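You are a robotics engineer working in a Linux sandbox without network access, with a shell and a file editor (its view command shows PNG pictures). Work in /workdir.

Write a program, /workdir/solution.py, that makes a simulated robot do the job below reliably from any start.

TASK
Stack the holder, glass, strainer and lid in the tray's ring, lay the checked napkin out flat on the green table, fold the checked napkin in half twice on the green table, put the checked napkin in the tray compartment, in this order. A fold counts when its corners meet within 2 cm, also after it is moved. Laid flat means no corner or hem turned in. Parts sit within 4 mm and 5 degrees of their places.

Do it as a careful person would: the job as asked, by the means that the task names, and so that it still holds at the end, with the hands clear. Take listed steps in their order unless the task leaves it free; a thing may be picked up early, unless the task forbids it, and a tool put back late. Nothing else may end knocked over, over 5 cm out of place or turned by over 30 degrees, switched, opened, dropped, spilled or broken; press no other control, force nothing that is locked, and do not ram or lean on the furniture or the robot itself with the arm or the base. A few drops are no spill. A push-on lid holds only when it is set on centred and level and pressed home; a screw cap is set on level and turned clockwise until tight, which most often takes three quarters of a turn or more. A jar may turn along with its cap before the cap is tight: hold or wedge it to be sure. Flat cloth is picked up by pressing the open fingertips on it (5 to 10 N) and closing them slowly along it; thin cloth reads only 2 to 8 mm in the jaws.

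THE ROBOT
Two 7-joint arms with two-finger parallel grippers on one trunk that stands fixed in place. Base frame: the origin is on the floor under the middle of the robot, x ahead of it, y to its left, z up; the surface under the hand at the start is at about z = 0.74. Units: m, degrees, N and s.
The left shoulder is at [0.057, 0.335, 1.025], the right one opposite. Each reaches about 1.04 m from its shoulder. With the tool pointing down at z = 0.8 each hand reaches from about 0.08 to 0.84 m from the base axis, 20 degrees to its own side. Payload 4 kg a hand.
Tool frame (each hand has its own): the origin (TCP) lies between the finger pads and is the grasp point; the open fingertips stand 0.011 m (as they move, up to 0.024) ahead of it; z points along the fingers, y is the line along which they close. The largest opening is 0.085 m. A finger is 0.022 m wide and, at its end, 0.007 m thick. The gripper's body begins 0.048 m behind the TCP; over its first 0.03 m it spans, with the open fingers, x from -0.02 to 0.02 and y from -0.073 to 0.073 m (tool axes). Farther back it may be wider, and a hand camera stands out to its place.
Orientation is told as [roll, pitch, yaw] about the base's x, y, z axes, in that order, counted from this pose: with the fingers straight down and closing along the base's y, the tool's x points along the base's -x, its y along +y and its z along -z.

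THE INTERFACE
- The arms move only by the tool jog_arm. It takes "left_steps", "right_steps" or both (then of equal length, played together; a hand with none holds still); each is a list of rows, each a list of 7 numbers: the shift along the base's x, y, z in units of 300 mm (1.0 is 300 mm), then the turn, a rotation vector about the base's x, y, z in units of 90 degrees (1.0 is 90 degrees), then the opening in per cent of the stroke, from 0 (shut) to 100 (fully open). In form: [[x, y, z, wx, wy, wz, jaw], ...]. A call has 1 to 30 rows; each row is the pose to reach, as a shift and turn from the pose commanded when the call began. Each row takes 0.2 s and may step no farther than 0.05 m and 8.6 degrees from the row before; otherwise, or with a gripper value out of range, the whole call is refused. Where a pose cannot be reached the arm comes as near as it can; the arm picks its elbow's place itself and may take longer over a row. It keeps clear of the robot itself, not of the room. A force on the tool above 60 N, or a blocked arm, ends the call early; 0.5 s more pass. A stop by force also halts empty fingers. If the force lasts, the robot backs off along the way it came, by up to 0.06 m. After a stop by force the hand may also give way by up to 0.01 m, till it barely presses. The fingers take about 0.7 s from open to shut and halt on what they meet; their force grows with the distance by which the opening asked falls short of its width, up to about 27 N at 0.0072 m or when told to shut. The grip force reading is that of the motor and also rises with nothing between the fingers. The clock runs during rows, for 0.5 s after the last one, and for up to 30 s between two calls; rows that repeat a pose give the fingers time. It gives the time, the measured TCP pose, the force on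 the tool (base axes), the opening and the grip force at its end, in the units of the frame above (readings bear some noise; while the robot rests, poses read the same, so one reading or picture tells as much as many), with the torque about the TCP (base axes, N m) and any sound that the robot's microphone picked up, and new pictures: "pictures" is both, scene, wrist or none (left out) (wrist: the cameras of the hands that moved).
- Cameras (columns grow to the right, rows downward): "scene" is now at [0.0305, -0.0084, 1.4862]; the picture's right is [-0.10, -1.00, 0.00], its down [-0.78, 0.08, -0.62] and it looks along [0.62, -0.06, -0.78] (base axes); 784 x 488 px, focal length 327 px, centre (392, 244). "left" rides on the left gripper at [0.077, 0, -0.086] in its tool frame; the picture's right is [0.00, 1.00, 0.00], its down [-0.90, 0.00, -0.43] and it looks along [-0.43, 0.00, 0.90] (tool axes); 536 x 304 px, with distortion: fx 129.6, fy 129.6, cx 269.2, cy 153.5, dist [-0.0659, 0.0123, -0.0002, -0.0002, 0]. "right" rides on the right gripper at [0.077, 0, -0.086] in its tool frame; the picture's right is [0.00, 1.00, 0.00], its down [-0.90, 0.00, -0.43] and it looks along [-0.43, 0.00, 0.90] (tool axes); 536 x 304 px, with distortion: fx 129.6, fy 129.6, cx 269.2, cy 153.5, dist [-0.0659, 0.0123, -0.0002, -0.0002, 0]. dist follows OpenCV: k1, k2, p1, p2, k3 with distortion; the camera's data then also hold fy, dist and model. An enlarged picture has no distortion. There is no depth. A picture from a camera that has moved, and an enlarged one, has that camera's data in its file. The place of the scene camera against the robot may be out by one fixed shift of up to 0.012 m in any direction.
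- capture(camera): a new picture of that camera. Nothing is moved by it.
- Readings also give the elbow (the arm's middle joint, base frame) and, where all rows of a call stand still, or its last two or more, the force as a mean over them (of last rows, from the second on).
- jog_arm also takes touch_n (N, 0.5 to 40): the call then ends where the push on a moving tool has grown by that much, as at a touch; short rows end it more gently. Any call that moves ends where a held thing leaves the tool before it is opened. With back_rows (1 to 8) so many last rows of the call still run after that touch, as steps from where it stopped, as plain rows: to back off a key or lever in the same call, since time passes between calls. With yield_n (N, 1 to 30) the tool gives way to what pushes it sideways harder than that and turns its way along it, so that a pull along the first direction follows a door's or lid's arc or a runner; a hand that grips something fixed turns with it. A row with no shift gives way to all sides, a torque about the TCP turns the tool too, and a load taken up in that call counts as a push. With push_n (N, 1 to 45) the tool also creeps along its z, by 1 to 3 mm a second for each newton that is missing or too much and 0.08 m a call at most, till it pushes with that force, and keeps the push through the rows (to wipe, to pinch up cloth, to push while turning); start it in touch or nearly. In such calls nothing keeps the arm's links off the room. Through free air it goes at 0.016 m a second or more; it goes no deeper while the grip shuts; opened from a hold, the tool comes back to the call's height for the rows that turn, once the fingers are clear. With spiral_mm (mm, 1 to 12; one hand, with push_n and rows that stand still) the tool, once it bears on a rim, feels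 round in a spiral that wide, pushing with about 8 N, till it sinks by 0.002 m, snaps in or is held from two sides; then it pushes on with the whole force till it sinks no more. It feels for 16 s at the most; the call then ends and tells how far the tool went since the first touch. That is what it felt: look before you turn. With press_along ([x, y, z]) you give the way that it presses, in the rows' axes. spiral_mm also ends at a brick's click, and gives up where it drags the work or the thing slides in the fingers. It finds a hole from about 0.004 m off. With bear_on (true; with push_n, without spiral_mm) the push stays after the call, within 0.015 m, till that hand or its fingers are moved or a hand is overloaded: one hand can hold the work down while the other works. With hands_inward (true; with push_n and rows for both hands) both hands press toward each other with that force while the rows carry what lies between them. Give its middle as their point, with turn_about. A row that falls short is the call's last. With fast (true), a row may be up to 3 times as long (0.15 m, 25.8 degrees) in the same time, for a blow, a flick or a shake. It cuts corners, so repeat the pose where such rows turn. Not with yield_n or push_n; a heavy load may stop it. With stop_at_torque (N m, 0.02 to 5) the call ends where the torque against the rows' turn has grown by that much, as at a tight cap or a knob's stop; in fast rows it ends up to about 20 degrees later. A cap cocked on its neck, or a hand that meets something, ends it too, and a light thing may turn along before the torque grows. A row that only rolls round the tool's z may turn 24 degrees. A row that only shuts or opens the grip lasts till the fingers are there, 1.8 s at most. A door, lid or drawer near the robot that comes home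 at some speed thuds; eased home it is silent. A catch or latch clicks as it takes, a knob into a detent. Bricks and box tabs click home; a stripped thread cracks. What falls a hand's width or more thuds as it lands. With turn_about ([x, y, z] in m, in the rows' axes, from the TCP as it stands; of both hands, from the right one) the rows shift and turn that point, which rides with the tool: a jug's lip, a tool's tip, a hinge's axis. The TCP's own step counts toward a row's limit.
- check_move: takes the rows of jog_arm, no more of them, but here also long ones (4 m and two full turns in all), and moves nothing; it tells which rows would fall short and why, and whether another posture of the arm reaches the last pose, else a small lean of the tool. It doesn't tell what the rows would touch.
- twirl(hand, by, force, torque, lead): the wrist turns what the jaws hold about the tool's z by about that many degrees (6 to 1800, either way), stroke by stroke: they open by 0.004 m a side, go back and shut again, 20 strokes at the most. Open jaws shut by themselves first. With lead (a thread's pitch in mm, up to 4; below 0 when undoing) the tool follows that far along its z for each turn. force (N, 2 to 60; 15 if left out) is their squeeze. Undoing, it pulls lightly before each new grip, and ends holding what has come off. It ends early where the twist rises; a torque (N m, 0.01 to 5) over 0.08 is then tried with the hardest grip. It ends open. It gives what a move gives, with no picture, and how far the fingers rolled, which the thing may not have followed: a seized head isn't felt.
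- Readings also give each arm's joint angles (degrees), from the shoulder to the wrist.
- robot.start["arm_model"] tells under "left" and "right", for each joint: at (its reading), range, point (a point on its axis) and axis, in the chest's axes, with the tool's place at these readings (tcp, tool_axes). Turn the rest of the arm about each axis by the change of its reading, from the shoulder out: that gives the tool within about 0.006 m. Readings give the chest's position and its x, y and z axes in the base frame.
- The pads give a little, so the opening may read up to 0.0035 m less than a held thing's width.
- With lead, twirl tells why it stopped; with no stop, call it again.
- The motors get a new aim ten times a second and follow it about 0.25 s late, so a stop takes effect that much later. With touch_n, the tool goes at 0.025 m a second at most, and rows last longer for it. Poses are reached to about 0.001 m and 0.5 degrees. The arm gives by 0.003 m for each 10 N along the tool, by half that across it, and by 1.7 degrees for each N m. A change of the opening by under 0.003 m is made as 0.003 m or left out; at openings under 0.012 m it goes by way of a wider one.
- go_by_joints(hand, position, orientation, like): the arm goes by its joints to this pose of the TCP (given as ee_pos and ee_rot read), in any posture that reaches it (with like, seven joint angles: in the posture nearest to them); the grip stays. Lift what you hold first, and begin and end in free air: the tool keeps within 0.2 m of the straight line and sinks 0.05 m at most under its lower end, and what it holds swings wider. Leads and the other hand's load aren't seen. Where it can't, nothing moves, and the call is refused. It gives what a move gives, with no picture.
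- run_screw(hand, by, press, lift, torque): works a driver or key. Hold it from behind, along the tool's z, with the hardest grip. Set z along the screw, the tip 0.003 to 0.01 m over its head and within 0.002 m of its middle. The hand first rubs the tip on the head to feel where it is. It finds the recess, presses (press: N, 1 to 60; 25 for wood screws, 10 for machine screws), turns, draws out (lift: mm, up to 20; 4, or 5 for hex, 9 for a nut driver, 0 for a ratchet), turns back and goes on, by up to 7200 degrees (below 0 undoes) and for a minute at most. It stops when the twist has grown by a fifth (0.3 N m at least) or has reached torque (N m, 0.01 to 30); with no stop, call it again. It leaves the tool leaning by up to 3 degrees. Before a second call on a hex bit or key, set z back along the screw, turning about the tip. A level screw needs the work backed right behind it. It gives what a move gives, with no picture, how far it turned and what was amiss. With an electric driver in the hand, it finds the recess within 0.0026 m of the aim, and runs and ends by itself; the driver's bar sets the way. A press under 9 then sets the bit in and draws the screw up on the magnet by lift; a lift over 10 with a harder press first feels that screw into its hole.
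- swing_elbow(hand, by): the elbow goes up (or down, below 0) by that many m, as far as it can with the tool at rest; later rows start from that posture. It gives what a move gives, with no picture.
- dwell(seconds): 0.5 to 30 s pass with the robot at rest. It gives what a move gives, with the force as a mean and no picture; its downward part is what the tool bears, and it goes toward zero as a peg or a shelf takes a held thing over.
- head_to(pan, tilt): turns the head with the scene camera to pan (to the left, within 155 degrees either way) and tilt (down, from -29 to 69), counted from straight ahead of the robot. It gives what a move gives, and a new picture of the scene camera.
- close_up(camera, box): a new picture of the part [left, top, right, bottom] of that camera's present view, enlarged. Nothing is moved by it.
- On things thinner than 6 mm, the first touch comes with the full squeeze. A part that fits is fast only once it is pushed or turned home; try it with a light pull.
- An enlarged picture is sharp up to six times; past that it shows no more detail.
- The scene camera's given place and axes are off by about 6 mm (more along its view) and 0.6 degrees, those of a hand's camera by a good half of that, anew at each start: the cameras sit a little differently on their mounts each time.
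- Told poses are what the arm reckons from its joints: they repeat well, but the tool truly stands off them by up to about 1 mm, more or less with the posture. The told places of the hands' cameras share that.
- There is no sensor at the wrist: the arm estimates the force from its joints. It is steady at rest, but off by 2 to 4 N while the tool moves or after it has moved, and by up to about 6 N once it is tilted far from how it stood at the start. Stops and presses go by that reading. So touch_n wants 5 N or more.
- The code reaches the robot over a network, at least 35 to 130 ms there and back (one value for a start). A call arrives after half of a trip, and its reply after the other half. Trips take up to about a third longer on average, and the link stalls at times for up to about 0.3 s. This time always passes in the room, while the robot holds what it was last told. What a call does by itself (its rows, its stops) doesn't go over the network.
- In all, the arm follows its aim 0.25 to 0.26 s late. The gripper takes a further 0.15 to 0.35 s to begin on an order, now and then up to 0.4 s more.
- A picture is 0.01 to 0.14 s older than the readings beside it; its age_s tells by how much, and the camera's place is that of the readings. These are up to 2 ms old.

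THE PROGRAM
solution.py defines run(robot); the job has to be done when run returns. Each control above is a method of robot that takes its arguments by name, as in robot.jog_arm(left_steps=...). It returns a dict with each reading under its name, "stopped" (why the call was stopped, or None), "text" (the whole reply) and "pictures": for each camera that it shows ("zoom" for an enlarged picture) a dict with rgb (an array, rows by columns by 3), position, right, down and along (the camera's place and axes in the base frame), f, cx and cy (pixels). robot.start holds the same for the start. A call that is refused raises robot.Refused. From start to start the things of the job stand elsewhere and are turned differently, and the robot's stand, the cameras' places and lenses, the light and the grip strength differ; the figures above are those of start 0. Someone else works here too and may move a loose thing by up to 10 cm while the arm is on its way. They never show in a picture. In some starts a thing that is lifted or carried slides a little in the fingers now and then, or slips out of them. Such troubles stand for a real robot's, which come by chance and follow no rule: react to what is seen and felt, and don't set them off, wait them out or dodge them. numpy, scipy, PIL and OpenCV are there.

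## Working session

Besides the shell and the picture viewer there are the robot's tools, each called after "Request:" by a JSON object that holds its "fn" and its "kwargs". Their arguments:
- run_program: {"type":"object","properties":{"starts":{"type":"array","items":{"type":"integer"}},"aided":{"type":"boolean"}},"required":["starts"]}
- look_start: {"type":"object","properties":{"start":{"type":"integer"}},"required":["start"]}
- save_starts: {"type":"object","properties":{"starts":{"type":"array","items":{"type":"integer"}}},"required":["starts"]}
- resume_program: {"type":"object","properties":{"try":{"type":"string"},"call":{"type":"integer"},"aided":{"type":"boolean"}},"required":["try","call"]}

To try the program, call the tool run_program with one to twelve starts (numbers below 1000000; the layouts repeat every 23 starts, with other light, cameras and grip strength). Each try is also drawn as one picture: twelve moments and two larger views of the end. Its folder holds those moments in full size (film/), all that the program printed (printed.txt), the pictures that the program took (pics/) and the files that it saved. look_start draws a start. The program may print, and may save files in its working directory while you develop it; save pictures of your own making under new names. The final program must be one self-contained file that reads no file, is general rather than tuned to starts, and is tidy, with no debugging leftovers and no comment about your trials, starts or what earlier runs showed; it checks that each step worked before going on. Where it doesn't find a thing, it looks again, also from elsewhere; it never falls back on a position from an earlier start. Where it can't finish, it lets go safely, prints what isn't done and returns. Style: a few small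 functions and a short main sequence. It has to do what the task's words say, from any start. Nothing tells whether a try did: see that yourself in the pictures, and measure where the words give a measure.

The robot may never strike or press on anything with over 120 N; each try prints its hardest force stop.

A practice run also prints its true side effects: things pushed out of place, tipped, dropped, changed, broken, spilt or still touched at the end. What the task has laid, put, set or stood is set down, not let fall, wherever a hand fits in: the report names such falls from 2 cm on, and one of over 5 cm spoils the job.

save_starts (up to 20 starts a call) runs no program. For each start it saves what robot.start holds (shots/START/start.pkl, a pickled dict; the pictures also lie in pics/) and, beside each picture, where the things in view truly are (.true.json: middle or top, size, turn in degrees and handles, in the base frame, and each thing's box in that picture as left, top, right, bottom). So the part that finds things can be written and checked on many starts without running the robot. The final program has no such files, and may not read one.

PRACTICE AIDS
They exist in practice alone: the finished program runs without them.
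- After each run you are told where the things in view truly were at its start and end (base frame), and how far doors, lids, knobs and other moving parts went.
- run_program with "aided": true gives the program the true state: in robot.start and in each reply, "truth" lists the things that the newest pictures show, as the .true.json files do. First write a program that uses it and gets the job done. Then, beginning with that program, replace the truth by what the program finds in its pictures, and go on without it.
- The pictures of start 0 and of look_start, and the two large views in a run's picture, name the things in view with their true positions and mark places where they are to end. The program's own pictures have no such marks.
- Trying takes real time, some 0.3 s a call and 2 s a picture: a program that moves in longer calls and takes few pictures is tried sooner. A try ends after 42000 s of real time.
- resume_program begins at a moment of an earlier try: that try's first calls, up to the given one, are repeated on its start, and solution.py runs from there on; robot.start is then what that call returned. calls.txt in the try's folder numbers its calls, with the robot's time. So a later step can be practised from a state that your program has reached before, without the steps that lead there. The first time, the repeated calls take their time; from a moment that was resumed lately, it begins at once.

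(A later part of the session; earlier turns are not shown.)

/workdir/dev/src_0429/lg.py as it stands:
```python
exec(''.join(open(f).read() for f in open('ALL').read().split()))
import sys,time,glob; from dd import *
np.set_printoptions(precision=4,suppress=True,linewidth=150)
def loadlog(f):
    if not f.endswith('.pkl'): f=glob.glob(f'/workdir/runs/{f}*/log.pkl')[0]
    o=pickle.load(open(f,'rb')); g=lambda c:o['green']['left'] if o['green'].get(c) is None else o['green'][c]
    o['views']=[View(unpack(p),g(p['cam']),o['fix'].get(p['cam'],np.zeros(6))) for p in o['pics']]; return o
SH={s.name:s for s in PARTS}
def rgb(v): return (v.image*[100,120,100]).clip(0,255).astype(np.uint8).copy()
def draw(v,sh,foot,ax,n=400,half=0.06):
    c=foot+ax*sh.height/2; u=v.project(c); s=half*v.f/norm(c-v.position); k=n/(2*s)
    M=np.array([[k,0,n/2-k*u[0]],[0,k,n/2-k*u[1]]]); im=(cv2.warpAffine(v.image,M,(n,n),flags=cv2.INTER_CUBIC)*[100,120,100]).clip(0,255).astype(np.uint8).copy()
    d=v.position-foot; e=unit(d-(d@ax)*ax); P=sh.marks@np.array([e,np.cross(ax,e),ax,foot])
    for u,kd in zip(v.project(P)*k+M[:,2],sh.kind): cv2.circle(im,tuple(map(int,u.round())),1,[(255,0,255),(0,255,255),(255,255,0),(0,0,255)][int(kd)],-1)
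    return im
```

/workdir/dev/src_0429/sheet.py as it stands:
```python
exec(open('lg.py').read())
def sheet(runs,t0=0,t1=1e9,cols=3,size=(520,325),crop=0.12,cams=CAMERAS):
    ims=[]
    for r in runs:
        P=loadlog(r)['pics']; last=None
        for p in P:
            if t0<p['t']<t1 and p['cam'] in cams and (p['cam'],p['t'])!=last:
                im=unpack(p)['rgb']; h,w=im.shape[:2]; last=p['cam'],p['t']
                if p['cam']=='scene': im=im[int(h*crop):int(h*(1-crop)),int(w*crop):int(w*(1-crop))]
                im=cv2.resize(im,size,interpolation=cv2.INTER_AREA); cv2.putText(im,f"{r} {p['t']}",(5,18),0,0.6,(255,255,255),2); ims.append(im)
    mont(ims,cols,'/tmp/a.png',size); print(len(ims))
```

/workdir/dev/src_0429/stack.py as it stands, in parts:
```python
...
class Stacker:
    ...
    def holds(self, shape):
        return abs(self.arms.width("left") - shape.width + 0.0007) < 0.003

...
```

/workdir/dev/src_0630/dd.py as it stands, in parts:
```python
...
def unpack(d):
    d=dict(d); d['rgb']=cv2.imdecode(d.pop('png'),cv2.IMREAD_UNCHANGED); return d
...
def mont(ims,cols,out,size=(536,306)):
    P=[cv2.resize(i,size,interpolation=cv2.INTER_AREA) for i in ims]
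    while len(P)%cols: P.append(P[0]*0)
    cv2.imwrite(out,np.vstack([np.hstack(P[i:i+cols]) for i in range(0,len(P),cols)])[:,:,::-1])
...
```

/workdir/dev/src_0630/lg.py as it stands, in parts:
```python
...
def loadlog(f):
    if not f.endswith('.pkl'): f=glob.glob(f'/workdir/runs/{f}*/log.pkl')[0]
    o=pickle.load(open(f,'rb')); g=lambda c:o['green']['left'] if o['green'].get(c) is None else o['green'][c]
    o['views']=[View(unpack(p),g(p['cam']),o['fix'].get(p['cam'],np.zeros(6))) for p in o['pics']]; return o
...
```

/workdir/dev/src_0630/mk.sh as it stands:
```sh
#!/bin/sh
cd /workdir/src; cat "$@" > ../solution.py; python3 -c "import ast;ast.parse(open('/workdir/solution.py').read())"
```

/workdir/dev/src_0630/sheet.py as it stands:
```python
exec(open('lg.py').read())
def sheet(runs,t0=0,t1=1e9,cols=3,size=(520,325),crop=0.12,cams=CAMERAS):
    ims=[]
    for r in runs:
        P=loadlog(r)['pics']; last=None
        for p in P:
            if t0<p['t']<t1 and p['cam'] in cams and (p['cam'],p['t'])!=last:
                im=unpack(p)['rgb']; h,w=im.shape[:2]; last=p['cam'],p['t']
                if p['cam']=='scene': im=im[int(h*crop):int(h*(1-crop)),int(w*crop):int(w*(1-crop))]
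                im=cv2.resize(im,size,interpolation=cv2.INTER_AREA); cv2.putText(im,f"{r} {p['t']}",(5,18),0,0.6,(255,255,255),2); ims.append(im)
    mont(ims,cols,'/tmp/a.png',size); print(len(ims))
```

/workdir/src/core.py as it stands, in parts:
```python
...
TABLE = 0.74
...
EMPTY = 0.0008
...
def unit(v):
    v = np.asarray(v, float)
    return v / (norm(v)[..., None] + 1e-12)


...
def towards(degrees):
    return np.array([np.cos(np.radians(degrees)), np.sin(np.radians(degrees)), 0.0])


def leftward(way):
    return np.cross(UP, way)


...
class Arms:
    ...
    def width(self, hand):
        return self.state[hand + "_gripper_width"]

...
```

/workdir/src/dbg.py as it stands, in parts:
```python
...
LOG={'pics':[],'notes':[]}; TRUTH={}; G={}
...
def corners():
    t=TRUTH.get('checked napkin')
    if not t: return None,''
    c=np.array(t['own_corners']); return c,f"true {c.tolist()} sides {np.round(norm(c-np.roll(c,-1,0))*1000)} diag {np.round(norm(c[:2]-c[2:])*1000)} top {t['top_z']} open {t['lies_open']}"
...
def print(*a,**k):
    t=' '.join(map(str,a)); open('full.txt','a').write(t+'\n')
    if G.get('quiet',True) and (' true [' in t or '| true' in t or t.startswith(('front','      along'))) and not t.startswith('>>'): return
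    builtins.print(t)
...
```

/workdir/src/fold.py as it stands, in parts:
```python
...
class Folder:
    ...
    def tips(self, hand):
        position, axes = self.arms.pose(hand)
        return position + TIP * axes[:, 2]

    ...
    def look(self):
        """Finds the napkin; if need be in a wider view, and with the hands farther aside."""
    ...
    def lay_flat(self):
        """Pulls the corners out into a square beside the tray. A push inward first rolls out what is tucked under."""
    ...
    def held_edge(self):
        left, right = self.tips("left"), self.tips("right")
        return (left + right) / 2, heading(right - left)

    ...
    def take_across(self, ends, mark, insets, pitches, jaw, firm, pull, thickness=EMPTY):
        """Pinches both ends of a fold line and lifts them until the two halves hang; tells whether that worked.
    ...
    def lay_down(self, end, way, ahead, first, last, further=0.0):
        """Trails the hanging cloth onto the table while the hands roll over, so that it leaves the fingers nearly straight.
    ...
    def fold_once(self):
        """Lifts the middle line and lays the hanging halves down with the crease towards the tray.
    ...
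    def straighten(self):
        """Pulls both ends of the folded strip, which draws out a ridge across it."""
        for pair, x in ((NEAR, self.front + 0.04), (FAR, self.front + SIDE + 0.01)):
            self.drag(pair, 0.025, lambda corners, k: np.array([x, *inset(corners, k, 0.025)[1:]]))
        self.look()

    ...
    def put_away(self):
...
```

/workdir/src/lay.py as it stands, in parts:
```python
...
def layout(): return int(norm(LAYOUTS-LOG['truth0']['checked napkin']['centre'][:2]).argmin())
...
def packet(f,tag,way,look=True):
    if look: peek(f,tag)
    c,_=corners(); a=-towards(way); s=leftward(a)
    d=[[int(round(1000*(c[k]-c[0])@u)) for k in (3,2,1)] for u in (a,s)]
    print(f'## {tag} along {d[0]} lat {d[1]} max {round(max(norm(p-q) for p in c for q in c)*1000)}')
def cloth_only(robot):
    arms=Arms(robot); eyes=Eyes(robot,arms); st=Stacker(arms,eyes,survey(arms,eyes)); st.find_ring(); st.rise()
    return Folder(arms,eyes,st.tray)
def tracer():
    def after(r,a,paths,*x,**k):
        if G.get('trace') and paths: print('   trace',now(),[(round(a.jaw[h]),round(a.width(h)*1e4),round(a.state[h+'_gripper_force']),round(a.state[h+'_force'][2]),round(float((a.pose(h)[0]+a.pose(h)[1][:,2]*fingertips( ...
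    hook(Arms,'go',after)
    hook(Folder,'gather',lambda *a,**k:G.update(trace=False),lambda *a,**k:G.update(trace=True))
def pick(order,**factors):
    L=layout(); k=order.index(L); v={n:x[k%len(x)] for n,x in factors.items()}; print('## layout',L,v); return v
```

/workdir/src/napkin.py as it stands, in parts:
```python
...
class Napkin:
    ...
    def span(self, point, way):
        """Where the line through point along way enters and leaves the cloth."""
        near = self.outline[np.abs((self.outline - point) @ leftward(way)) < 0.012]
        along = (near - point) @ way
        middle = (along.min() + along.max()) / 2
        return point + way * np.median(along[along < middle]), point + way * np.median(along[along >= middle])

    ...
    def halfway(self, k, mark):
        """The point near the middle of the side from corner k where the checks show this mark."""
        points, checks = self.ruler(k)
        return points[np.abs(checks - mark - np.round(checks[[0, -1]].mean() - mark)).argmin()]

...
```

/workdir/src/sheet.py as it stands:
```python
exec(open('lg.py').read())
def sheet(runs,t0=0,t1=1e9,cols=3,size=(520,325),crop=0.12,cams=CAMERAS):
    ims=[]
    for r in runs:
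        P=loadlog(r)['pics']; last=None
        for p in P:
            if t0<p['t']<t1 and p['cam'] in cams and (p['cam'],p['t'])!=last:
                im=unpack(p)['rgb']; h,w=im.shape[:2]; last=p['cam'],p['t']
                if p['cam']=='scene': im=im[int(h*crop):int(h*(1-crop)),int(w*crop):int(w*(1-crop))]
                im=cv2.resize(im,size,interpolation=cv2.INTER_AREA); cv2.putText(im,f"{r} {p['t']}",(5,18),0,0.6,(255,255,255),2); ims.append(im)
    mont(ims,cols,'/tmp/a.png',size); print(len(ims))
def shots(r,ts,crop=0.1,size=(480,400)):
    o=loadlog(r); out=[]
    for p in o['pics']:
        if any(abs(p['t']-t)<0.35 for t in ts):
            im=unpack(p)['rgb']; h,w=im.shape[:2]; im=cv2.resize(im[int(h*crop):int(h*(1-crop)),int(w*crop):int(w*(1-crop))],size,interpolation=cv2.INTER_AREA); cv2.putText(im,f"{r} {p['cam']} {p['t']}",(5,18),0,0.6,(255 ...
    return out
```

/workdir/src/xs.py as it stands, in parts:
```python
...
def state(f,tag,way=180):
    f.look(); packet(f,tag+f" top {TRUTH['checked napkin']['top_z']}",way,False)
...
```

```bash
cd /workdir/src; cat > xe.py <<'E'
def dev(robot):
    A,B,C,D=-3,0,3,5.5
    v=pick([5,6,13,15,8,18,17,3,7,2,1,16,0,4,9,10,11,12,14,19,20,21,22],dx=[(C,B,D,A),(B,C,A,D),(D,C,B,A),(A,C,D,B)]); G['loud']=1
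    f=cloth_only(robot); f.lay_flat(); f.fold_once(); c,_=corners(); print('## shift',np.round((c[[3,2]]-c[[0,1]])[:,:2]*1000).astype(int).tolist())
    pi=f.pinch; sw=f.swing; cur={}; res=[]
    f.pinch=lambda holds,*a:pi({h:(p+[cur['dx']/1000*(h=='left'),0,0],x) for h,(p,x) in holds.items()},*a)
    def s2(stations,pull=0.0):
        try: sw(stations,pull)
        finally:
            if pull:
                cur['w']=[round(f.arms.width('left')*1e4),round(f.arms.state['left_gripper_force']),round(f.arms.width('right')*1e4)]
                f.eyes.look('left',f.tips('left'),0.045); LOG['pics'][-1]['tag']=f"dx {cur['dx']} {cur['w']}"
    f.swing=s2
    try:
        for dx in v['dx']+(C,):
            cur.update(dx=dx,w=None); last=len(res)==4
            n,mark=f.napkin,f.marks[1]
            ends=n.span(n.halfway(1,mark),-leftward(unit(n.corners[3]-n.corners[0])))
            ok=f.take_across(ends,mark,(-0.001,0.008),(14,4),50,['right'],0.001,EMPTY if last else 1); res.append((dx,cur['w']))
            if not last: f.straighten()
    finally: print('## grips',res)
    if ok:
        f.lay_down(np.array([0.6,f.held_edge()[0][1],TABLE]),-90,towards(180),(60,60),(60,60),0.05); f.look()
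        packet(f,f"fold2 top {round(TRUTH['checked napkin']['top_z']*1000-740)}",180,False)
E
./mk.sh $(cat ALL) dbg.py lay.py xs.py xe.py
```

```text
(no output)
```

Request:
{"fn": "run_program", "kwargs": {"starts": [373,374,358,314,422,432,431,233,214,255,277,292], "aided": true}}

```text
start 373: the program ran to its end; ended at 326 s after 232 calls; force stops 0; side effects: none; picture: runs/127_start373/film.png
truly, at the start (base frame, m): glass holder middle [0.727, 0.334, 0.781], turned -103.0 degrees; tea glass middle [0.639, 0.361, 0.795], turned -103.0 degrees; tea strainer middle [0.558, 0.38, 0.783], turned -103.0 degrees; strainer lid middle [0.485, 0.397, 0.766], turned -103.0 degrees; checked napkin middle [0.629, -0.196, 0.751], its own corners [[0.565, -0.05, 0.741], [0.432, -0.204, 0.741], [0.705, -0.308, 0.741], [0.827, -0.18, 0.741]], 57% lying open; green table top [0.715, 0.06, 0.74], turned -90.0 degrees; tray compartment top [0.528, 0.145, 0.746], turned -90.0 degrees; narrow board middle [0.611, 0.367, 0.746], turned -103.0 degrees; tea tray middle [0.58, 0.145, 0.75], turned -90.0 degrees
truly, at the end (base frame, m): glass holder middle [0.727, 0.334, 0.781], turned -103.0 degrees; tea glass middle [0.639, 0.361, 0.795], turned -103.0 degrees; tea strainer middle [0.558, 0.38, 0.783], turned -103.0 degrees; strainer lid middle [0.485, 0.397, 0.766], turned -103.0 degrees; checked napkin middle [0.652, -0.231, 0.746], its own corners [[0.73, -0.299, 0.741], [0.732, -0.296, 0.745], [0.729, -0.301, 0.743], [0.729, -0.314, 0.741]], 27% lying open; green table top [0.715, 0.06, 0.74], turned -90.0 degrees; tray compartment top [0.528, 0.145, 0.746], turned -90.0 degrees; tea tray middle [0.58, 0.145, 0.75], turned -90.0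 degrees; narrow board middle [0.611, 0.367, 0.746], turned -103.0 degrees
## shift [[3, -5], [1, 2]]
## grips [(3, [17, 45, 17]), (0, [17, 45, 17]), (5.5, [17, 45, 17]), (-3, [17, 45, 17]), (3, [20, 6, 17])]
## fold2 top 26 along [-1, -1, 2] lat [-15, -2, 3] max 19

start 374: the program ran to its end; ended at 326 s after 232 calls; force stops 0; side effects: none; picture: runs/127_start374/film.png
truly, at the start (base frame, m): glass holder middle [0.777, 0.372, 0.776], turned 22.0 degrees; tea glass middle [0.672, 0.272, 0.795], turned -98.0 degrees; tea strainer middle [0.592, 0.304, 0.783], turned -90.0 degrees; strainer lid middle [0.491, 0.316, 0.766], turned 114.0 degrees; checked napkin middle [0.642, -0.208, 0.751], its own corners [[0.565, -0.07, 0.741], [0.446, -0.236, 0.741], [0.729, -0.315, 0.741], [0.837, -0.173, 0.741]], 57% lying open; green table top [0.765, 0.01, 0.74], turned -90.0 degrees; tray compartment top [0.578, 0.095, 0.746], turned -90.0 degrees; tea tray middle [0.63, 0.095, 0.75], turned -90.0 degrees; narrow board middle [0.647, 0.304, 0.746], turned -90.0 degrees
truly, at the end (base frame, m): glass holder middle [0.777, 0.372, 0.776], turned 22.0 degrees; tea glass middle [0.672, 0.272, 0.795], turned -98.0 degrees; tea strainer middle [0.592, 0.304, 0.783], turned -90.0 degrees; strainer lid middle [0.491, 0.316, 0.766], turned 114.0 degrees; checked napkin middle [0.656, -0.237, 0.743], its own corners [[0.726, -0.319, 0.741], [0.731, -0.315, 0.746], [0.736, -0.304, 0.743], [0.732, -0.315, 0.741]], 26% lying open; green table top [0.765, 0.01, 0.74], turned -90.0 degrees; tray compartment top [0.578, 0.095, 0.746], turned -90.0 degrees; tea tray middle [0.63, 0.095, 0.75], turned -90.0 degrees; narrow board middle [0.647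, 0.304, 0.746], turned -90.0 degrees
## shift [[-2, -1], [1, -1]]
## grips [(0, [36, 5, 17]), (3, [25, 32, 17]), (-3, [31, 8, 20]), (5.5, [31, 14, 25]), (3, [25, 32, 20])]
## fold2 top 31 along [6, 10, 5] lat [4, 15, 4] max 18

start 358: the program ran to its end; ended at 373 s after 239 calls; force stops 0; side effects: none; picture: runs/127_start358/film.png
truly, at the start (base frame, m): glass holder middle [0.77, 0.455, 0.781], turned 69.0 degrees; tea glass middle [0.665, 0.453, 0.795], turned -23.0 degrees; tea strainer middle [0.564, 0.425, 0.783], turned 158.0 degrees; strainer lid middle [0.464, 0.401, 0.766], turned 140.0 degrees; checked napkin middle [0.675, -0.157, 0.751], its own corners [[0.626, -0.03, 0.74], [0.479, -0.138, 0.741], [0.734, -0.281, 0.741], [0.873, -0.17, 0.741]], 57% lying open; green table top [0.765, 0.11, 0.74], turned -90.0 degrees; tray compartment top [0.578, 0.195, 0.746], turned -90.0 degrees; narrow board middle [0.628, 0.409, 0.746], turned -86.0 degrees; tea tray middle [0.63, 0.195, 0.75], turned -90.0 degrees
truly, at the end (base frame, m): glass holder middle [0.77, 0.455, 0.781], turned 69.0 degrees; tea glass middle [0.665, 0.453, 0.795], turned -23.0 degrees; tea strainer middle [0.564, 0.425, 0.783], turned 158.0 degrees; strainer lid middle [0.464, 0.401, 0.766], turned 140.0 degrees; checked napkin middle [0.656, -0.252, 0.743], its own corners [[0.731, -0.328, 0.741], [0.732, -0.33, 0.745], [0.725, -0.329, 0.743], [0.73, -0.331, 0.741]], 26% lying open; green table top [0.765, 0.11, 0.74], turned -90.0 degrees; tray compartment top [0.578, 0.195, 0.746], turned -90.0 degrees; tea tray middle [0.63, 0.195, 0.75], turned -90.0 degrees; narrow board middle [0.628, 0.409, 0.746], turned -86.0 degrees
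## shift [[2, -8], [3, 0]]
## grips [(5.5, [25, 35, 15]), (3, [25, 36, 15]), (0, [28, 11, 15]), (-3, [31, 9, 15]), (3, [37, 5, 15])]
## fold2 top 16 along [-1, -6, 1] lat [-3, -1, -2] max 7

start 314: the program ran to its end; ended at 326 s after 231 calls; force stops 0; side effects: none; picture: runs/127_start314/film.png
truly, at the start (base frame, m): glass holder middle [0.69, 0.277, 0.781], turned -94.0 degrees; tea glass middle [0.608, 0.27, 0.795], turned 1.0 degrees; tea strainer middle [0.516, 0.293, 0.783], turned -94.0 degrees; strainer lid middle [0.441, 0.298, 0.766], turned -94.0 degrees; checked napkin middle [0.603, -0.328, 0.752], its own corners [[0.53, -0.214, 0.74], [0.406, -0.346, 0.741], [0.685, -0.437, 0.741], [0.799, -0.302, 0.741]], 57% lying open; green table top [0.715, -0.04, 0.74], turned -90.0 degrees; tray compartment top [0.528, 0.045, 0.746], turned -90.0 degrees; narrow board middle [0.571, 0.29, 0.746], turned -94.0 degrees; tea tray middle [0.58, 0.045, 0.75], turned -90.0 degrees
truly, at the end (base frame, m): glass holder middle [0.69, 0.277, 0.781], turned -94.0 degrees; tea glass middle [0.608, 0.27, 0.795], turned 1.0 degrees; tea strainer middle [0.516, 0.293, 0.783], turned -94.0 degrees; strainer lid middle [0.441, 0.298, 0.766], turned -94.0 degrees; checked napkin middle [0.652, -0.27, 0.743], its own corners [[0.719, -0.355, 0.741], [0.722, -0.349, 0.745], [0.721, -0.345, 0.743], [0.725, -0.347, 0.741]], 27% lying open; green table top [0.715, -0.04, 0.74], turned -90.0 degrees; tray compartment top [0.528, 0.045, 0.746], turned -90.0 degrees; tea tray middle [0.58, 0.045, 0.75], turned -90.0 degrees; narrow board middle [0.571, 0.29, 0.746], turned -94.0 degrees
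## shift [[4, -7], [7, 1]]
## grips [(-3, [23, 43, 16]), (3, [23, 43, 16]), (5.5, [23, 43, 16]), (0, [32, 13, 16]), (3, [32, 14, 20])]
## fold2 top 18 along [6, 2, 3] lat [8, 10, 6] max 10

start 422: the program ran to its end; ended at 337 s after 233 calls; force stops 0; side effects: none; picture: runs/127_start422/film.png
truly, at the start (base frame, m): glass holder middle [0.71, 0.41, 0.781], turned -175.0 degrees; tea glass middle [0.607, 0.386, 0.795], turned -93.0 degrees; tea strainer middle [0.524, 0.389, 0.783], turned -93.0 degrees; strainer lid middle [0.405, 0.379, 0.764], turned -83.0 degrees; checked napkin middle [0.64, -0.091, 0.752], its own corners [[0.557, 0.015, 0.741], [0.445, -0.126, 0.741], [0.732, -0.193, 0.741], [0.834, -0.049, 0.741]], 56% lying open; green table top [0.715, 0.11, 0.74], turned -90.0 degrees; tray compartment top [0.528, 0.195, 0.746], turned -90.0 degrees; narrow board middle [0.579, 0.387, 0.746], turned -93.0 degrees; tea tray middle [0.58, 0.195, 0.75], turned -90.0 degrees
truly, at the end (base frame, m): glass holder middle [0.71, 0.41, 0.781], turned -175.0 degrees; tea glass middle [0.607, 0.386, 0.795], turned -93.0 degrees; tea strainer middle [0.524, 0.389, 0.783], turned -93.0 degrees; strainer lid middle [0.405, 0.379, 0.764], turned -83.0 degrees; checked napkin middle [0.655, -0.26, 0.743], its own corners [[0.72, -0.338, 0.741], [0.732, -0.337, 0.745], [0.73, -0.33, 0.743], [0.734, -0.334, 0.741]], 26% lying open; green table top [0.715, 0.11, 0.74], turned -90.0 degrees; tray compartment top [0.528, 0.195, 0.746], turned -90.0 degrees; tea tray middle [0.58, 0.195, 0.75], turned -90.0 degrees; narrow board middle [0.579, 0.387, 0.746], turned -93.0 degrees
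## shift [[-5, -2], [0, 0]]
## grips [(3, [24, 27, 15]), (0, [33, 11, 15]), (5.5, [33, 8, 20]), (-3, [24, 26, 20]), (3, [24, 27, 24])]
## fold2 top 21 along [14, 10, 12] lat [4, 8, 1] max 15

start 432: the program ran to its end; ended at 315 s after 231 calls; force stops 0; side effects: none; picture: runs/127_start432/film.png
truly, at the start (base frame, m): glass holder middle [0.75, 0.275, 0.779], turned -130.0 degrees; tea glass middle [0.632, 0.266, 0.795], turned -11.0 degrees; tea strainer middle [0.518, 0.256, 0.783], turned -95.0 degrees; strainer lid middle [0.443, 0.262, 0.766], turned -95.0 degrees; checked napkin middle [0.634, -0.264, 0.751], its own corners [[0.577, -0.142, 0.741], [0.436, -0.257, 0.741], [0.7, -0.382, 0.741], [0.832, -0.264, 0.741]], 56% lying open; green table top [0.715, -0.04, 0.74], turned -90.0 degrees; tray compartment top [0.528, 0.045, 0.746], turned -90.0 degrees; narrow board middle [0.572, 0.251, 0.746], turned -95.0 degrees; tea tray middle [0.58, 0.045, 0.75], turned -90.0 degrees
truly, at the end (base frame, m): glass holder middle [0.75, 0.275, 0.779], turned -130.0 degrees; tea glass middle [0.632, 0.266, 0.795], turned -11.0 degrees; tea strainer middle [0.518, 0.256, 0.783], turned -95.0 degrees; strainer lid middle [0.443, 0.262, 0.766], turned -95.0 degrees; checked napkin middle [0.654, -0.263, 0.743], its own corners [[0.726, -0.339, 0.741], [0.726, -0.343, 0.742], [0.733, -0.33, 0.744], [0.734, -0.333, 0.741]], 27% lying open; green table top [0.715, -0.04, 0.74], turned -90.0 degrees; tray compartment top [0.528, 0.045, 0.746], turned -90.0 degrees; tea tray middle [0.58, 0.045, 0.75], turned -90.0 degrees; narrow board middle [0.572, 0.251, 0.746], turned -95.0 degrees
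## shift [[2, -10], [-1, 1]]
## grips [(0, [24, 42, 16]), (3, [24, 42, 16]), (-3, [32, 10, 16]), (5.5, [36, 6, 20]), (3, [24, 41, 24])]
## fold2 top 32 along [8, 7, 0] lat [6, 9, -4] max 15

start 431: the program ran to its end; ended at 336 s after 232 calls; force stops 0; side effects: none; picture: runs/127_start431/film.png
truly, at the start (base frame, m): glass holder middle [0.768, 0.252, 0.781], turned -90.0 degrees; tea glass middle [0.676, 0.257, 0.795], turned -90.0 degrees; tea strainer middle [0.596, 0.303, 0.783], turned -172.0 degrees; strainer lid middle [0.491, 0.291, 0.766], turned -62.0 degrees; checked napkin middle [0.685, -0.264, 0.752], its own corners [[0.564, -0.193, 0.741], [0.52, -0.372, 0.741], [0.809, -0.323, 0.741], [0.848, -0.151, 0.741]], 56% lying open; green table top [0.765, -0.04, 0.74], turned -90.0 degrees; tray compartment top [0.578, 0.045, 0.746], turned -90.0 degrees; tea tray middle [0.63, 0.045, 0.75], turned -90.0 degrees
truly, at the end (base frame, m): glass holder middle [0.768, 0.252, 0.781], turned -90.0 degrees; tea glass middle [0.676, 0.257, 0.795], turned -90.0 degrees; tea strainer middle [0.596, 0.303, 0.783], turned -172.0 degrees; strainer lid middle [0.491, 0.291, 0.766], turned -62.0 degrees; checked napkin middle [0.652, -0.258, 0.743], its own corners [[0.719, -0.336, 0.741], [0.723, -0.339, 0.745], [0.729, -0.329, 0.744], [0.732, -0.33, 0.741]], 27% lying open; green table top [0.765, -0.04, 0.74], turned -90.0 degrees; tray compartment top [0.578, 0.045, 0.746], turned -90.0 degrees; tea tray middle [0.63, 0.045, 0.75], turned -90.0 degrees; narrow board middle [0.648, 0.258, 0.746], turned -90.0 degrees
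## shift [[-5, -5], [1, 0]]
## grips [(5.5, [32, 6, 15]), (3, [24, 22, 20]), (0, [28, 21, 20]), (-3, [28, 22, 20]), (3, [28, 22, 20])]
## fold2 top 31 along [13, 10, 4] lat [6, 7, -3] max 14

start 233: the program ran to its end; ended at 321 s after 233 calls; force stops 0; side effects: none; picture: runs/127_start233/film.png
truly, at the start (base frame, m): glass holder middle [0.725, 0.345, 0.781], turned -28.0 degrees; tea glass middle [0.616, 0.324, 0.795], turned -86.0 degrees; tea strainer middle [0.533, 0.319, 0.783], turned -86.0 degrees; strainer lid middle [0.447, 0.345, 0.766], turned 120.0 degrees; checked napkin middle [0.639, -0.208, 0.752], its own corners [[0.576, -0.089, 0.74], [0.441, -0.213, 0.741], [0.714, -0.323, 0.741], [0.837, -0.195, 0.741]], 56% lying open; green table top [0.715, 0.01, 0.74], turned -90.0 degrees; tray compartment top [0.528, 0.095, 0.746], turned -90.0 degrees; tea tray middle [0.58, 0.095, 0.75], turned -90.0 degrees; narrow board middle [0.588, 0.322, 0.746], turned -86.0 degrees
truly, at the end (base frame, m): glass holder middle [0.725, 0.345, 0.781], turned -28.0 degrees; tea glass middle [0.616, 0.324, 0.795], turned -86.0 degrees; tea strainer middle [0.533, 0.319, 0.783], turned -86.0 degrees; strainer lid middle [0.447, 0.345, 0.766], turned 120.0 degrees; checked napkin middle [0.655, -0.25, 0.743], its own corners [[0.731, -0.325, 0.741], [0.729, -0.329, 0.745], [0.724, -0.326, 0.743], [0.731, -0.325, 0.742]], 27% lying open; green table top [0.715, 0.01, 0.74], turned -90.0 degrees; tray compartment top [0.528, 0.095, 0.746], turned -90.0 degrees; tea tray middle [0.58, 0.095, 0.75], turned -90.0 degrees; narrow board middle [0.588, 0.322, 0.746], turned -86.0 degrees
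## shift [[1, -7], [2, 0]]
## grips [(-3, [32, 8, 16]), (3, [28, 18, 16]), (5.5, [28, 18, 16]), (0, [23, 40, 16]), (3, [39, 5, 16])]
## fold2 top 15 along [0, -7, -2] lat [0, -1, -4] max 7

start 214: the program ran to its end; ended at 346 s after 235 calls; force stops 0; side effects: none; picture: runs/127_start214/film.png
truly, at the start (base frame, m): glass holder middle [0.737, 0.384, 0.781], turned 103.0 degrees; tea glass middle [0.612, 0.44, 0.795], turned 26.0 degrees; tea strainer middle [0.5, 0.398, 0.783], turned -90.0 degrees; strainer lid middle [0.416, 0.385, 0.766], turned 75.0 degrees; checked napkin middle [0.581, -0.125, 0.751], its own corners [[0.513, 0.02, 0.741], [0.383, -0.137, 0.741], [0.66, -0.237, 0.741], [0.778, -0.106, 0.741]], 57% lying open; green table top [0.715, 0.11, 0.74], turned -90.0 degrees; tray compartment top [0.528, 0.195, 0.746], turned -90.0 degrees; narrow board middle [0.58, 0.4, 0.746], turned -90.0 degrees; tea tray middle [0.58, 0.195, 0.75], turned -90.0 degrees
truly, at the end (base frame, m): glass holder middle [0.737, 0.384, 0.781], turned 103.0 degrees; tea glass middle [0.612, 0.44, 0.795], turned 26.0 degrees; tea strainer middle [0.5, 0.398, 0.783], turned -90.0 degrees; strainer lid middle [0.416, 0.385, 0.766], turned 75.0 degrees; checked napkin middle [0.651, -0.27, 0.743], its own corners [[0.724, -0.353, 0.741], [0.723, -0.349, 0.743], [0.731, -0.334, 0.746], [0.726, -0.344, 0.741]], 28% lying open; green table top [0.715, 0.11, 0.74], turned -90.0 degrees; tray compartment top [0.528, 0.195, 0.746], turned -90.0 degrees; tea tray middle [0.58, 0.195, 0.75], turned -90.0 degrees; narrow board middle [0.58, 0.4, 0.746], turned -90.0 degrees
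## shift [[3, 3], [5, 4]]
## grips [(3, [23, 42, 17]), (0, [23, 41, 17]), (5.5, [23, 42, 23]), (-3, [23, 42, 36]), (3, [27, 14, 23])]
## fold2 top 32 along [2, 7, -1] lat [9, 19, 4] max 21

start 255: the program ran to its end; ended at 340 s after 228 calls; force stops 0; side effects: none; picture: runs/127_start255/film.png
truly, at the start (base frame, m): glass holder middle [0.749, 0.306, 0.781], turned 66.0 degrees; tea glass middle [0.658, 0.25, 0.795], turned -90.0 degrees; tea strainer middle [0.575, 0.25, 0.783], turned -90.0 degrees; strainer lid middle [0.496, 0.31, 0.763], turned -103.0 degrees; checked napkin middle [0.634, -0.294, 0.752], its own corners [[0.567, -0.177, 0.741], [0.437, -0.3, 0.741], [0.71, -0.409, 0.741], [0.832, -0.28, 0.741]], 56% lying open; green table top [0.765, -0.04, 0.74], turned -90.0 degrees; tray compartment top [0.578, 0.045, 0.746], turned -90.0 degrees; narrow board middle [0.63, 0.25, 0.746], turned -90.0 degrees; tea tray middle [0.63, 0.045, 0.75], turned -90.0 degrees
truly, at the end (base frame, m): glass holder middle [0.749, 0.306, 0.781], turned 66.0 degrees; tea glass middle [0.658, 0.25, 0.795], turned -90.0 degrees; tea strainer middle [0.575, 0.25, 0.783], turned -90.0 degrees; strainer lid middle [0.496, 0.31, 0.763], turned -103.0 degrees; checked napkin middle [0.653, -0.272, 0.744], its own corners [[0.717, -0.354, 0.741], [0.725, -0.352, 0.746], [0.733, -0.341, 0.743], [0.728, -0.348, 0.741]], 27% lying open; green table top [0.765, -0.04, 0.74], turned -90.0 degrees; tray compartment top [0.578, 0.045, 0.746], turned -90.0 degrees; tea tray middle [0.63, 0.045, 0.75], turned -90.0 degrees; narrow board middle [0.63, 0.25, 0.746], turned -90.0 degrees
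## shift [[1, -2], [2, 2]]
## grips [(0, None), (3, [24, 20, 16]), (-3, [29, 20, 19]), (5.5, [32, 7, 19]), (3, [32, 5, 24])]
## fold2 top 36 along [11, 16, 8] lat [6, 13, 2] max 21

start 277: the program ran to its end; ended at 358 s after 237 calls; force stops 0; side effects: none; picture: runs/127_start277/film.png
truly, at the start (base frame, m): glass holder middle [0.712, 0.372, 0.774], turned 6.0 degrees; tea glass middle [0.578, 0.415, 0.795], turned -13.0 degrees; tea strainer middle [0.47, 0.384, 0.783], turned -90.0 degrees; strainer lid middle [0.389, 0.403, 0.766], turned 74.0 degrees; checked napkin middle [0.562, -0.107, 0.751], its own corners [[0.485, 0.031, 0.741], [0.366, -0.135, 0.741], [0.649, -0.214, 0.741], [0.757, -0.072, 0.741]], 57% lying open; green table top [0.665, 0.11, 0.74], turned -90.0 degrees; tray compartment top [0.478, 0.195, 0.746], turned -90.0 degrees; narrow board middle [0.525, 0.384, 0.746], turned -90.0 degrees; tea tray middle [0.53, 0.195, 0.75], turned -90.0 degrees
truly, at the end (base frame, m): glass holder middle [0.712, 0.372, 0.774], turned 6.0 degrees; tea glass middle [0.578, 0.415, 0.795], turned -13.0 degrees; tea strainer middle [0.47, 0.384, 0.783], turned -90.0 degrees; strainer lid middle [0.389, 0.403, 0.766], turned 74.0 degrees; checked napkin middle [0.651, -0.252, 0.744], its own corners [[0.718, -0.335, 0.741], [0.728, -0.33, 0.744], [0.731, -0.319, 0.746], [0.728, -0.328, 0.741]], 27% lying open; green table top [0.665, 0.11, 0.74], turned -90.0 degrees; tray compartment top [0.478, 0.195, 0.746], turned -90.0 degrees; tea tray middle [0.53, 0.195, 0.75], turned -90.0 degrees; narrow board middle [0.525, 0.384, 0.746], turned -90.0 degrees
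## shift [[0, -3], [1, 1]]
## grips [(5.5, [29, 14, 16]), (3, [24, 39, 16]), (0, [24, 38, 16]), (-3, [24, 39, 19]), (3, [24, 38, 19])]
## fold2 top 31 along [10, 13, 10] lat [7, 16, 5] max 21

start 292: the program ran to its end; ended at 336 s after 233 calls; force stops 0; side effects: none; picture: runs/127_start292/film.png
truly, at the start (base frame, m): glass holder middle [0.771, 0.412, 0.78], turned 177.0 degrees; tea glass middle [0.633, 0.53, 0.769], turned -175.0 degrees; tea strainer middle [0.545, 0.398, 0.783], turned -89.0 degrees; strainer lid middle [0.461, 0.374, 0.766], turned 121.0 degrees; checked napkin middle [0.626, -0.146, 0.752], its own corners [[0.54, -0.042, 0.741], [0.433, -0.187, 0.741], [0.721, -0.245, 0.741], [0.818, -0.098, 0.741]], 56% lying open; green table top [0.715, 0.11, 0.74], turned -90.0 degrees; tray compartment top [0.528, 0.195, 0.746], turned -90.0 degrees; narrow board middle [0.6, 0.399, 0.746], turned -89.0 degrees; tea tray middle [0.58, 0.195, 0.75], turned -90.0 degrees
truly, at the end (base frame, m): glass holder middle [0.771, 0.412, 0.78], turned 177.0 degrees; tea glass middle [0.633, 0.53, 0.769], turned -175.0 degrees; tea strainer middle [0.545, 0.398, 0.783], turned -89.0 degrees; strainer lid middle [0.461, 0.374, 0.766], turned 121.0 degrees; checked napkin middle [0.658, -0.233, 0.746], its own corners [[0.736, -0.297, 0.741], [0.74, -0.297, 0.747], [0.734, -0.311, 0.743], [0.737, -0.306, 0.741]], 26% lying open; green table top [0.715, 0.11, 0.74], turned -90.0 degrees; tray compartment top [0.528, 0.195, 0.746], turned -90.0 degrees; tea tray middle [0.58, 0.195, 0.75], turned -90.0 degrees; narrow board middle [0.6, 0.399, 0.746], turned -89.0 degrees
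## shift [[1, -3], [2, 1]]
## grips [(-3, [15, 27, 15]), (3, [32, 5, 15]), (5.5, [20, 27, 15]), (0, [24, 5, 20]), (3, [28, 3, 15])]
## fold2 top 32 along [1, -2, 4] lat [-9, -14, 0] max 16
```

```bash
cd /workdir/src; python3 - <<'E'
from sheet import *
ims=[]
for r in ('373','292','374','314'):
    for p in loadlog('127_start'+r)['pics']:
        if 'tag' in p:
            im=unpack(p)['rgb']; h,w=im.shape[:2]; im=cv2.resize(im[:,int(w*.18):int(w*.82)],(390,345),interpolation=cv2.INTER_AREA); cv2.putText(im,r+' '+p['tag'],(3,16),0,0.6,(255,255,0),2); ims.append(im)
mont(ims,5,'/tmp/a.png',(390,345))
E
for r in 102_start373 125_start373 102_start385 102_start374; do echo $r; awk '/fold_once done/{f=1} f' ../runs/$r/full.txt | grep "trace\|pinch " | head -4 | cut -c1-150; done
```

```text
102_start373
   trace 247.0 [(26, 216, 2, 10, 4.3), (26, 207, 1, 13, 1.9)]
   trace 248.8 [(18, 129, 1, 10, 4.0), (18, 151, 0, 9, 1.8)]
   trace 254.7 [(0, 17, 45, 5, 3.3), (0, 20, 8, 5, 1.6)]
   trace 256.2 [(0, 17, 45, 5, 3.3), (0, 17, 45, 6, 1.7)]
125_start373
   trace 249.9 [(26, 213, 1, 9, 3.9), (26, 207, 1, 10, 1.9)]
   trace 251.6 [(18, 132, 0, 8, 3.7), (18, 151, 0, 9, 1.8)]
   trace 253.6 [(0, 25, 45, 4, 3.3), (0, 17, 45, 6, 1.7)]
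253.6 pinch True [(0.0025, 44.8, 4.5), (0.0017, 44.7, 5.9)] drift [0.8, -0.6]
102_start385
   trace 235.8 [(26, 204, 1, 8, 3.4), (26, 212, 1, 8, 2.2)]
   trace 237.3 [(18, 128, 1, 9, 3.1), (18, 132, 0, 8, 2.1)]
   trace 239.3 [(0, 24, 44, 4, 2.9), (0, 16, 43, 5, 1.7)]
239.3 pinch True [(0.0024, 43.6, 4.3), (0.0016, 43.0, 4.7)] drift [1.5, 1.6]
102_start374
   trace 238.2 [(26, 224, 1, 8, 3.4), (26, 216, 2, 9, 2.1)]
   trace 239.7 [(18, 148, 2, 9, 3.2), (18, 148, 2, 9, 1.9)]
   trace 245.5 [(0, 20, 32, 6, 2.9), (0, 20, 9, 4, 1.9)]
   trace 247.3 [(0, 20, 32, 6, 2.9), (0, 17, 31, 0, 2.1)]
```

View /tmp/a.png

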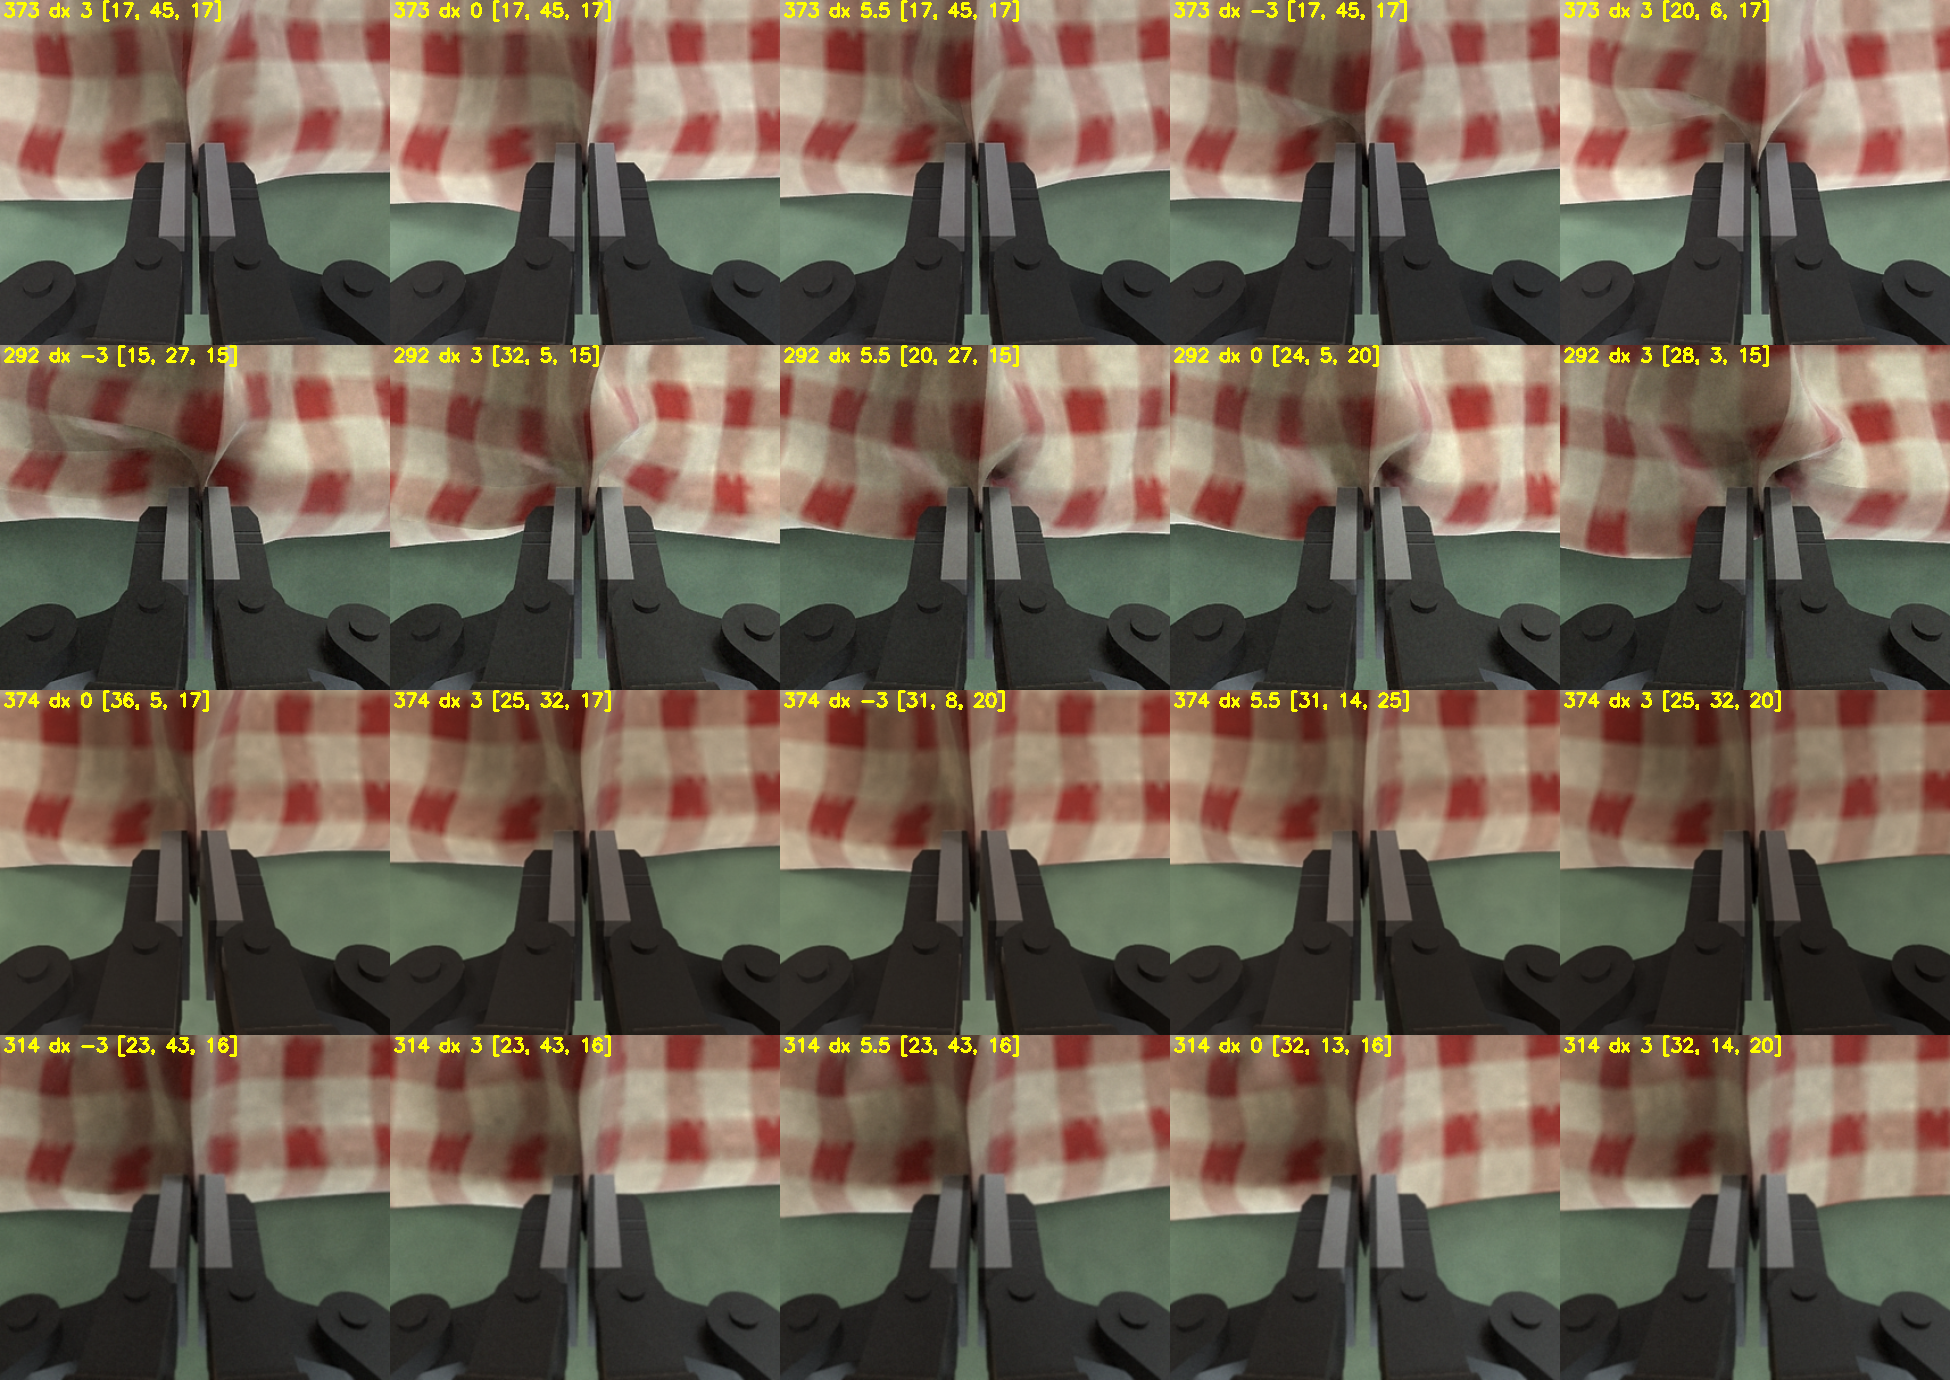

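```bash
cd /workdir/src; cat > xe.py <<'E'
def dev(robot):
    S=((6,-5),(6,-8),(3,-6),(14,-1)); L=layout()
    seq=S if L in (5,16,2,8,7,6) else (); G['loud']=1
    f=cloth_only(robot); f.lay_flat(); f.fold_once(); c,_=corners(); print('## shift',np.round((c[[3,2]]-c[[0,1]])[:,:2]*1000).astype(int).tolist())
    sw=f.swing; cur={}; res=[]; tracer()
    def s2(stations,pull=0.0):
        try: sw(stations,pull)
        finally:
            if pull:
                cur['w']=[round(f.arms.width('left')*1e4),round(f.arms.state['left_gripper_force']),round(f.arms.width('right')*1e4)]
                f.eyes.look('left',f.tips('left'),0.045); LOG['pics'][-1]['tag']=f"{cur['v']} {cur['w']}"
    f.swing=s2
    try:
        for pitch,ins in seq+((6,-5),):
            cur.update(v=(pitch,ins),w=None); last=len(res)==len(seq)
            n,mark=f.napkin,f.marks[1]
            ends=n.span(n.halfway(1,mark),-leftward(unit(n.corners[3]-n.corners[0])))
            ok=f.take_across(ends,mark,(ins/1000,0.008),(pitch,4),50,['right'],0.001,EMPTY if last else 1); res.append((pitch,ins,cur['w']))
            if not last: f.straighten()
    finally: print('## grips',res)
    if ok:
        f.lay_down(np.array([0.6,f.held_edge()[0][1],TABLE]),-90,towards(180),(60,60),(60,60),0.05); f.look()
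        packet(f,f"fold2 top {round(TRUTH['checked napkin']['top_z']*1000-740)}",180,False)
        if not seq:
            try: f.put_away()
            finally: packet(f,'final',88,False)
E
./mk.sh $(cat ALL) dbg.py lay.py xs.py xe.py
```

```text
(no output)
```

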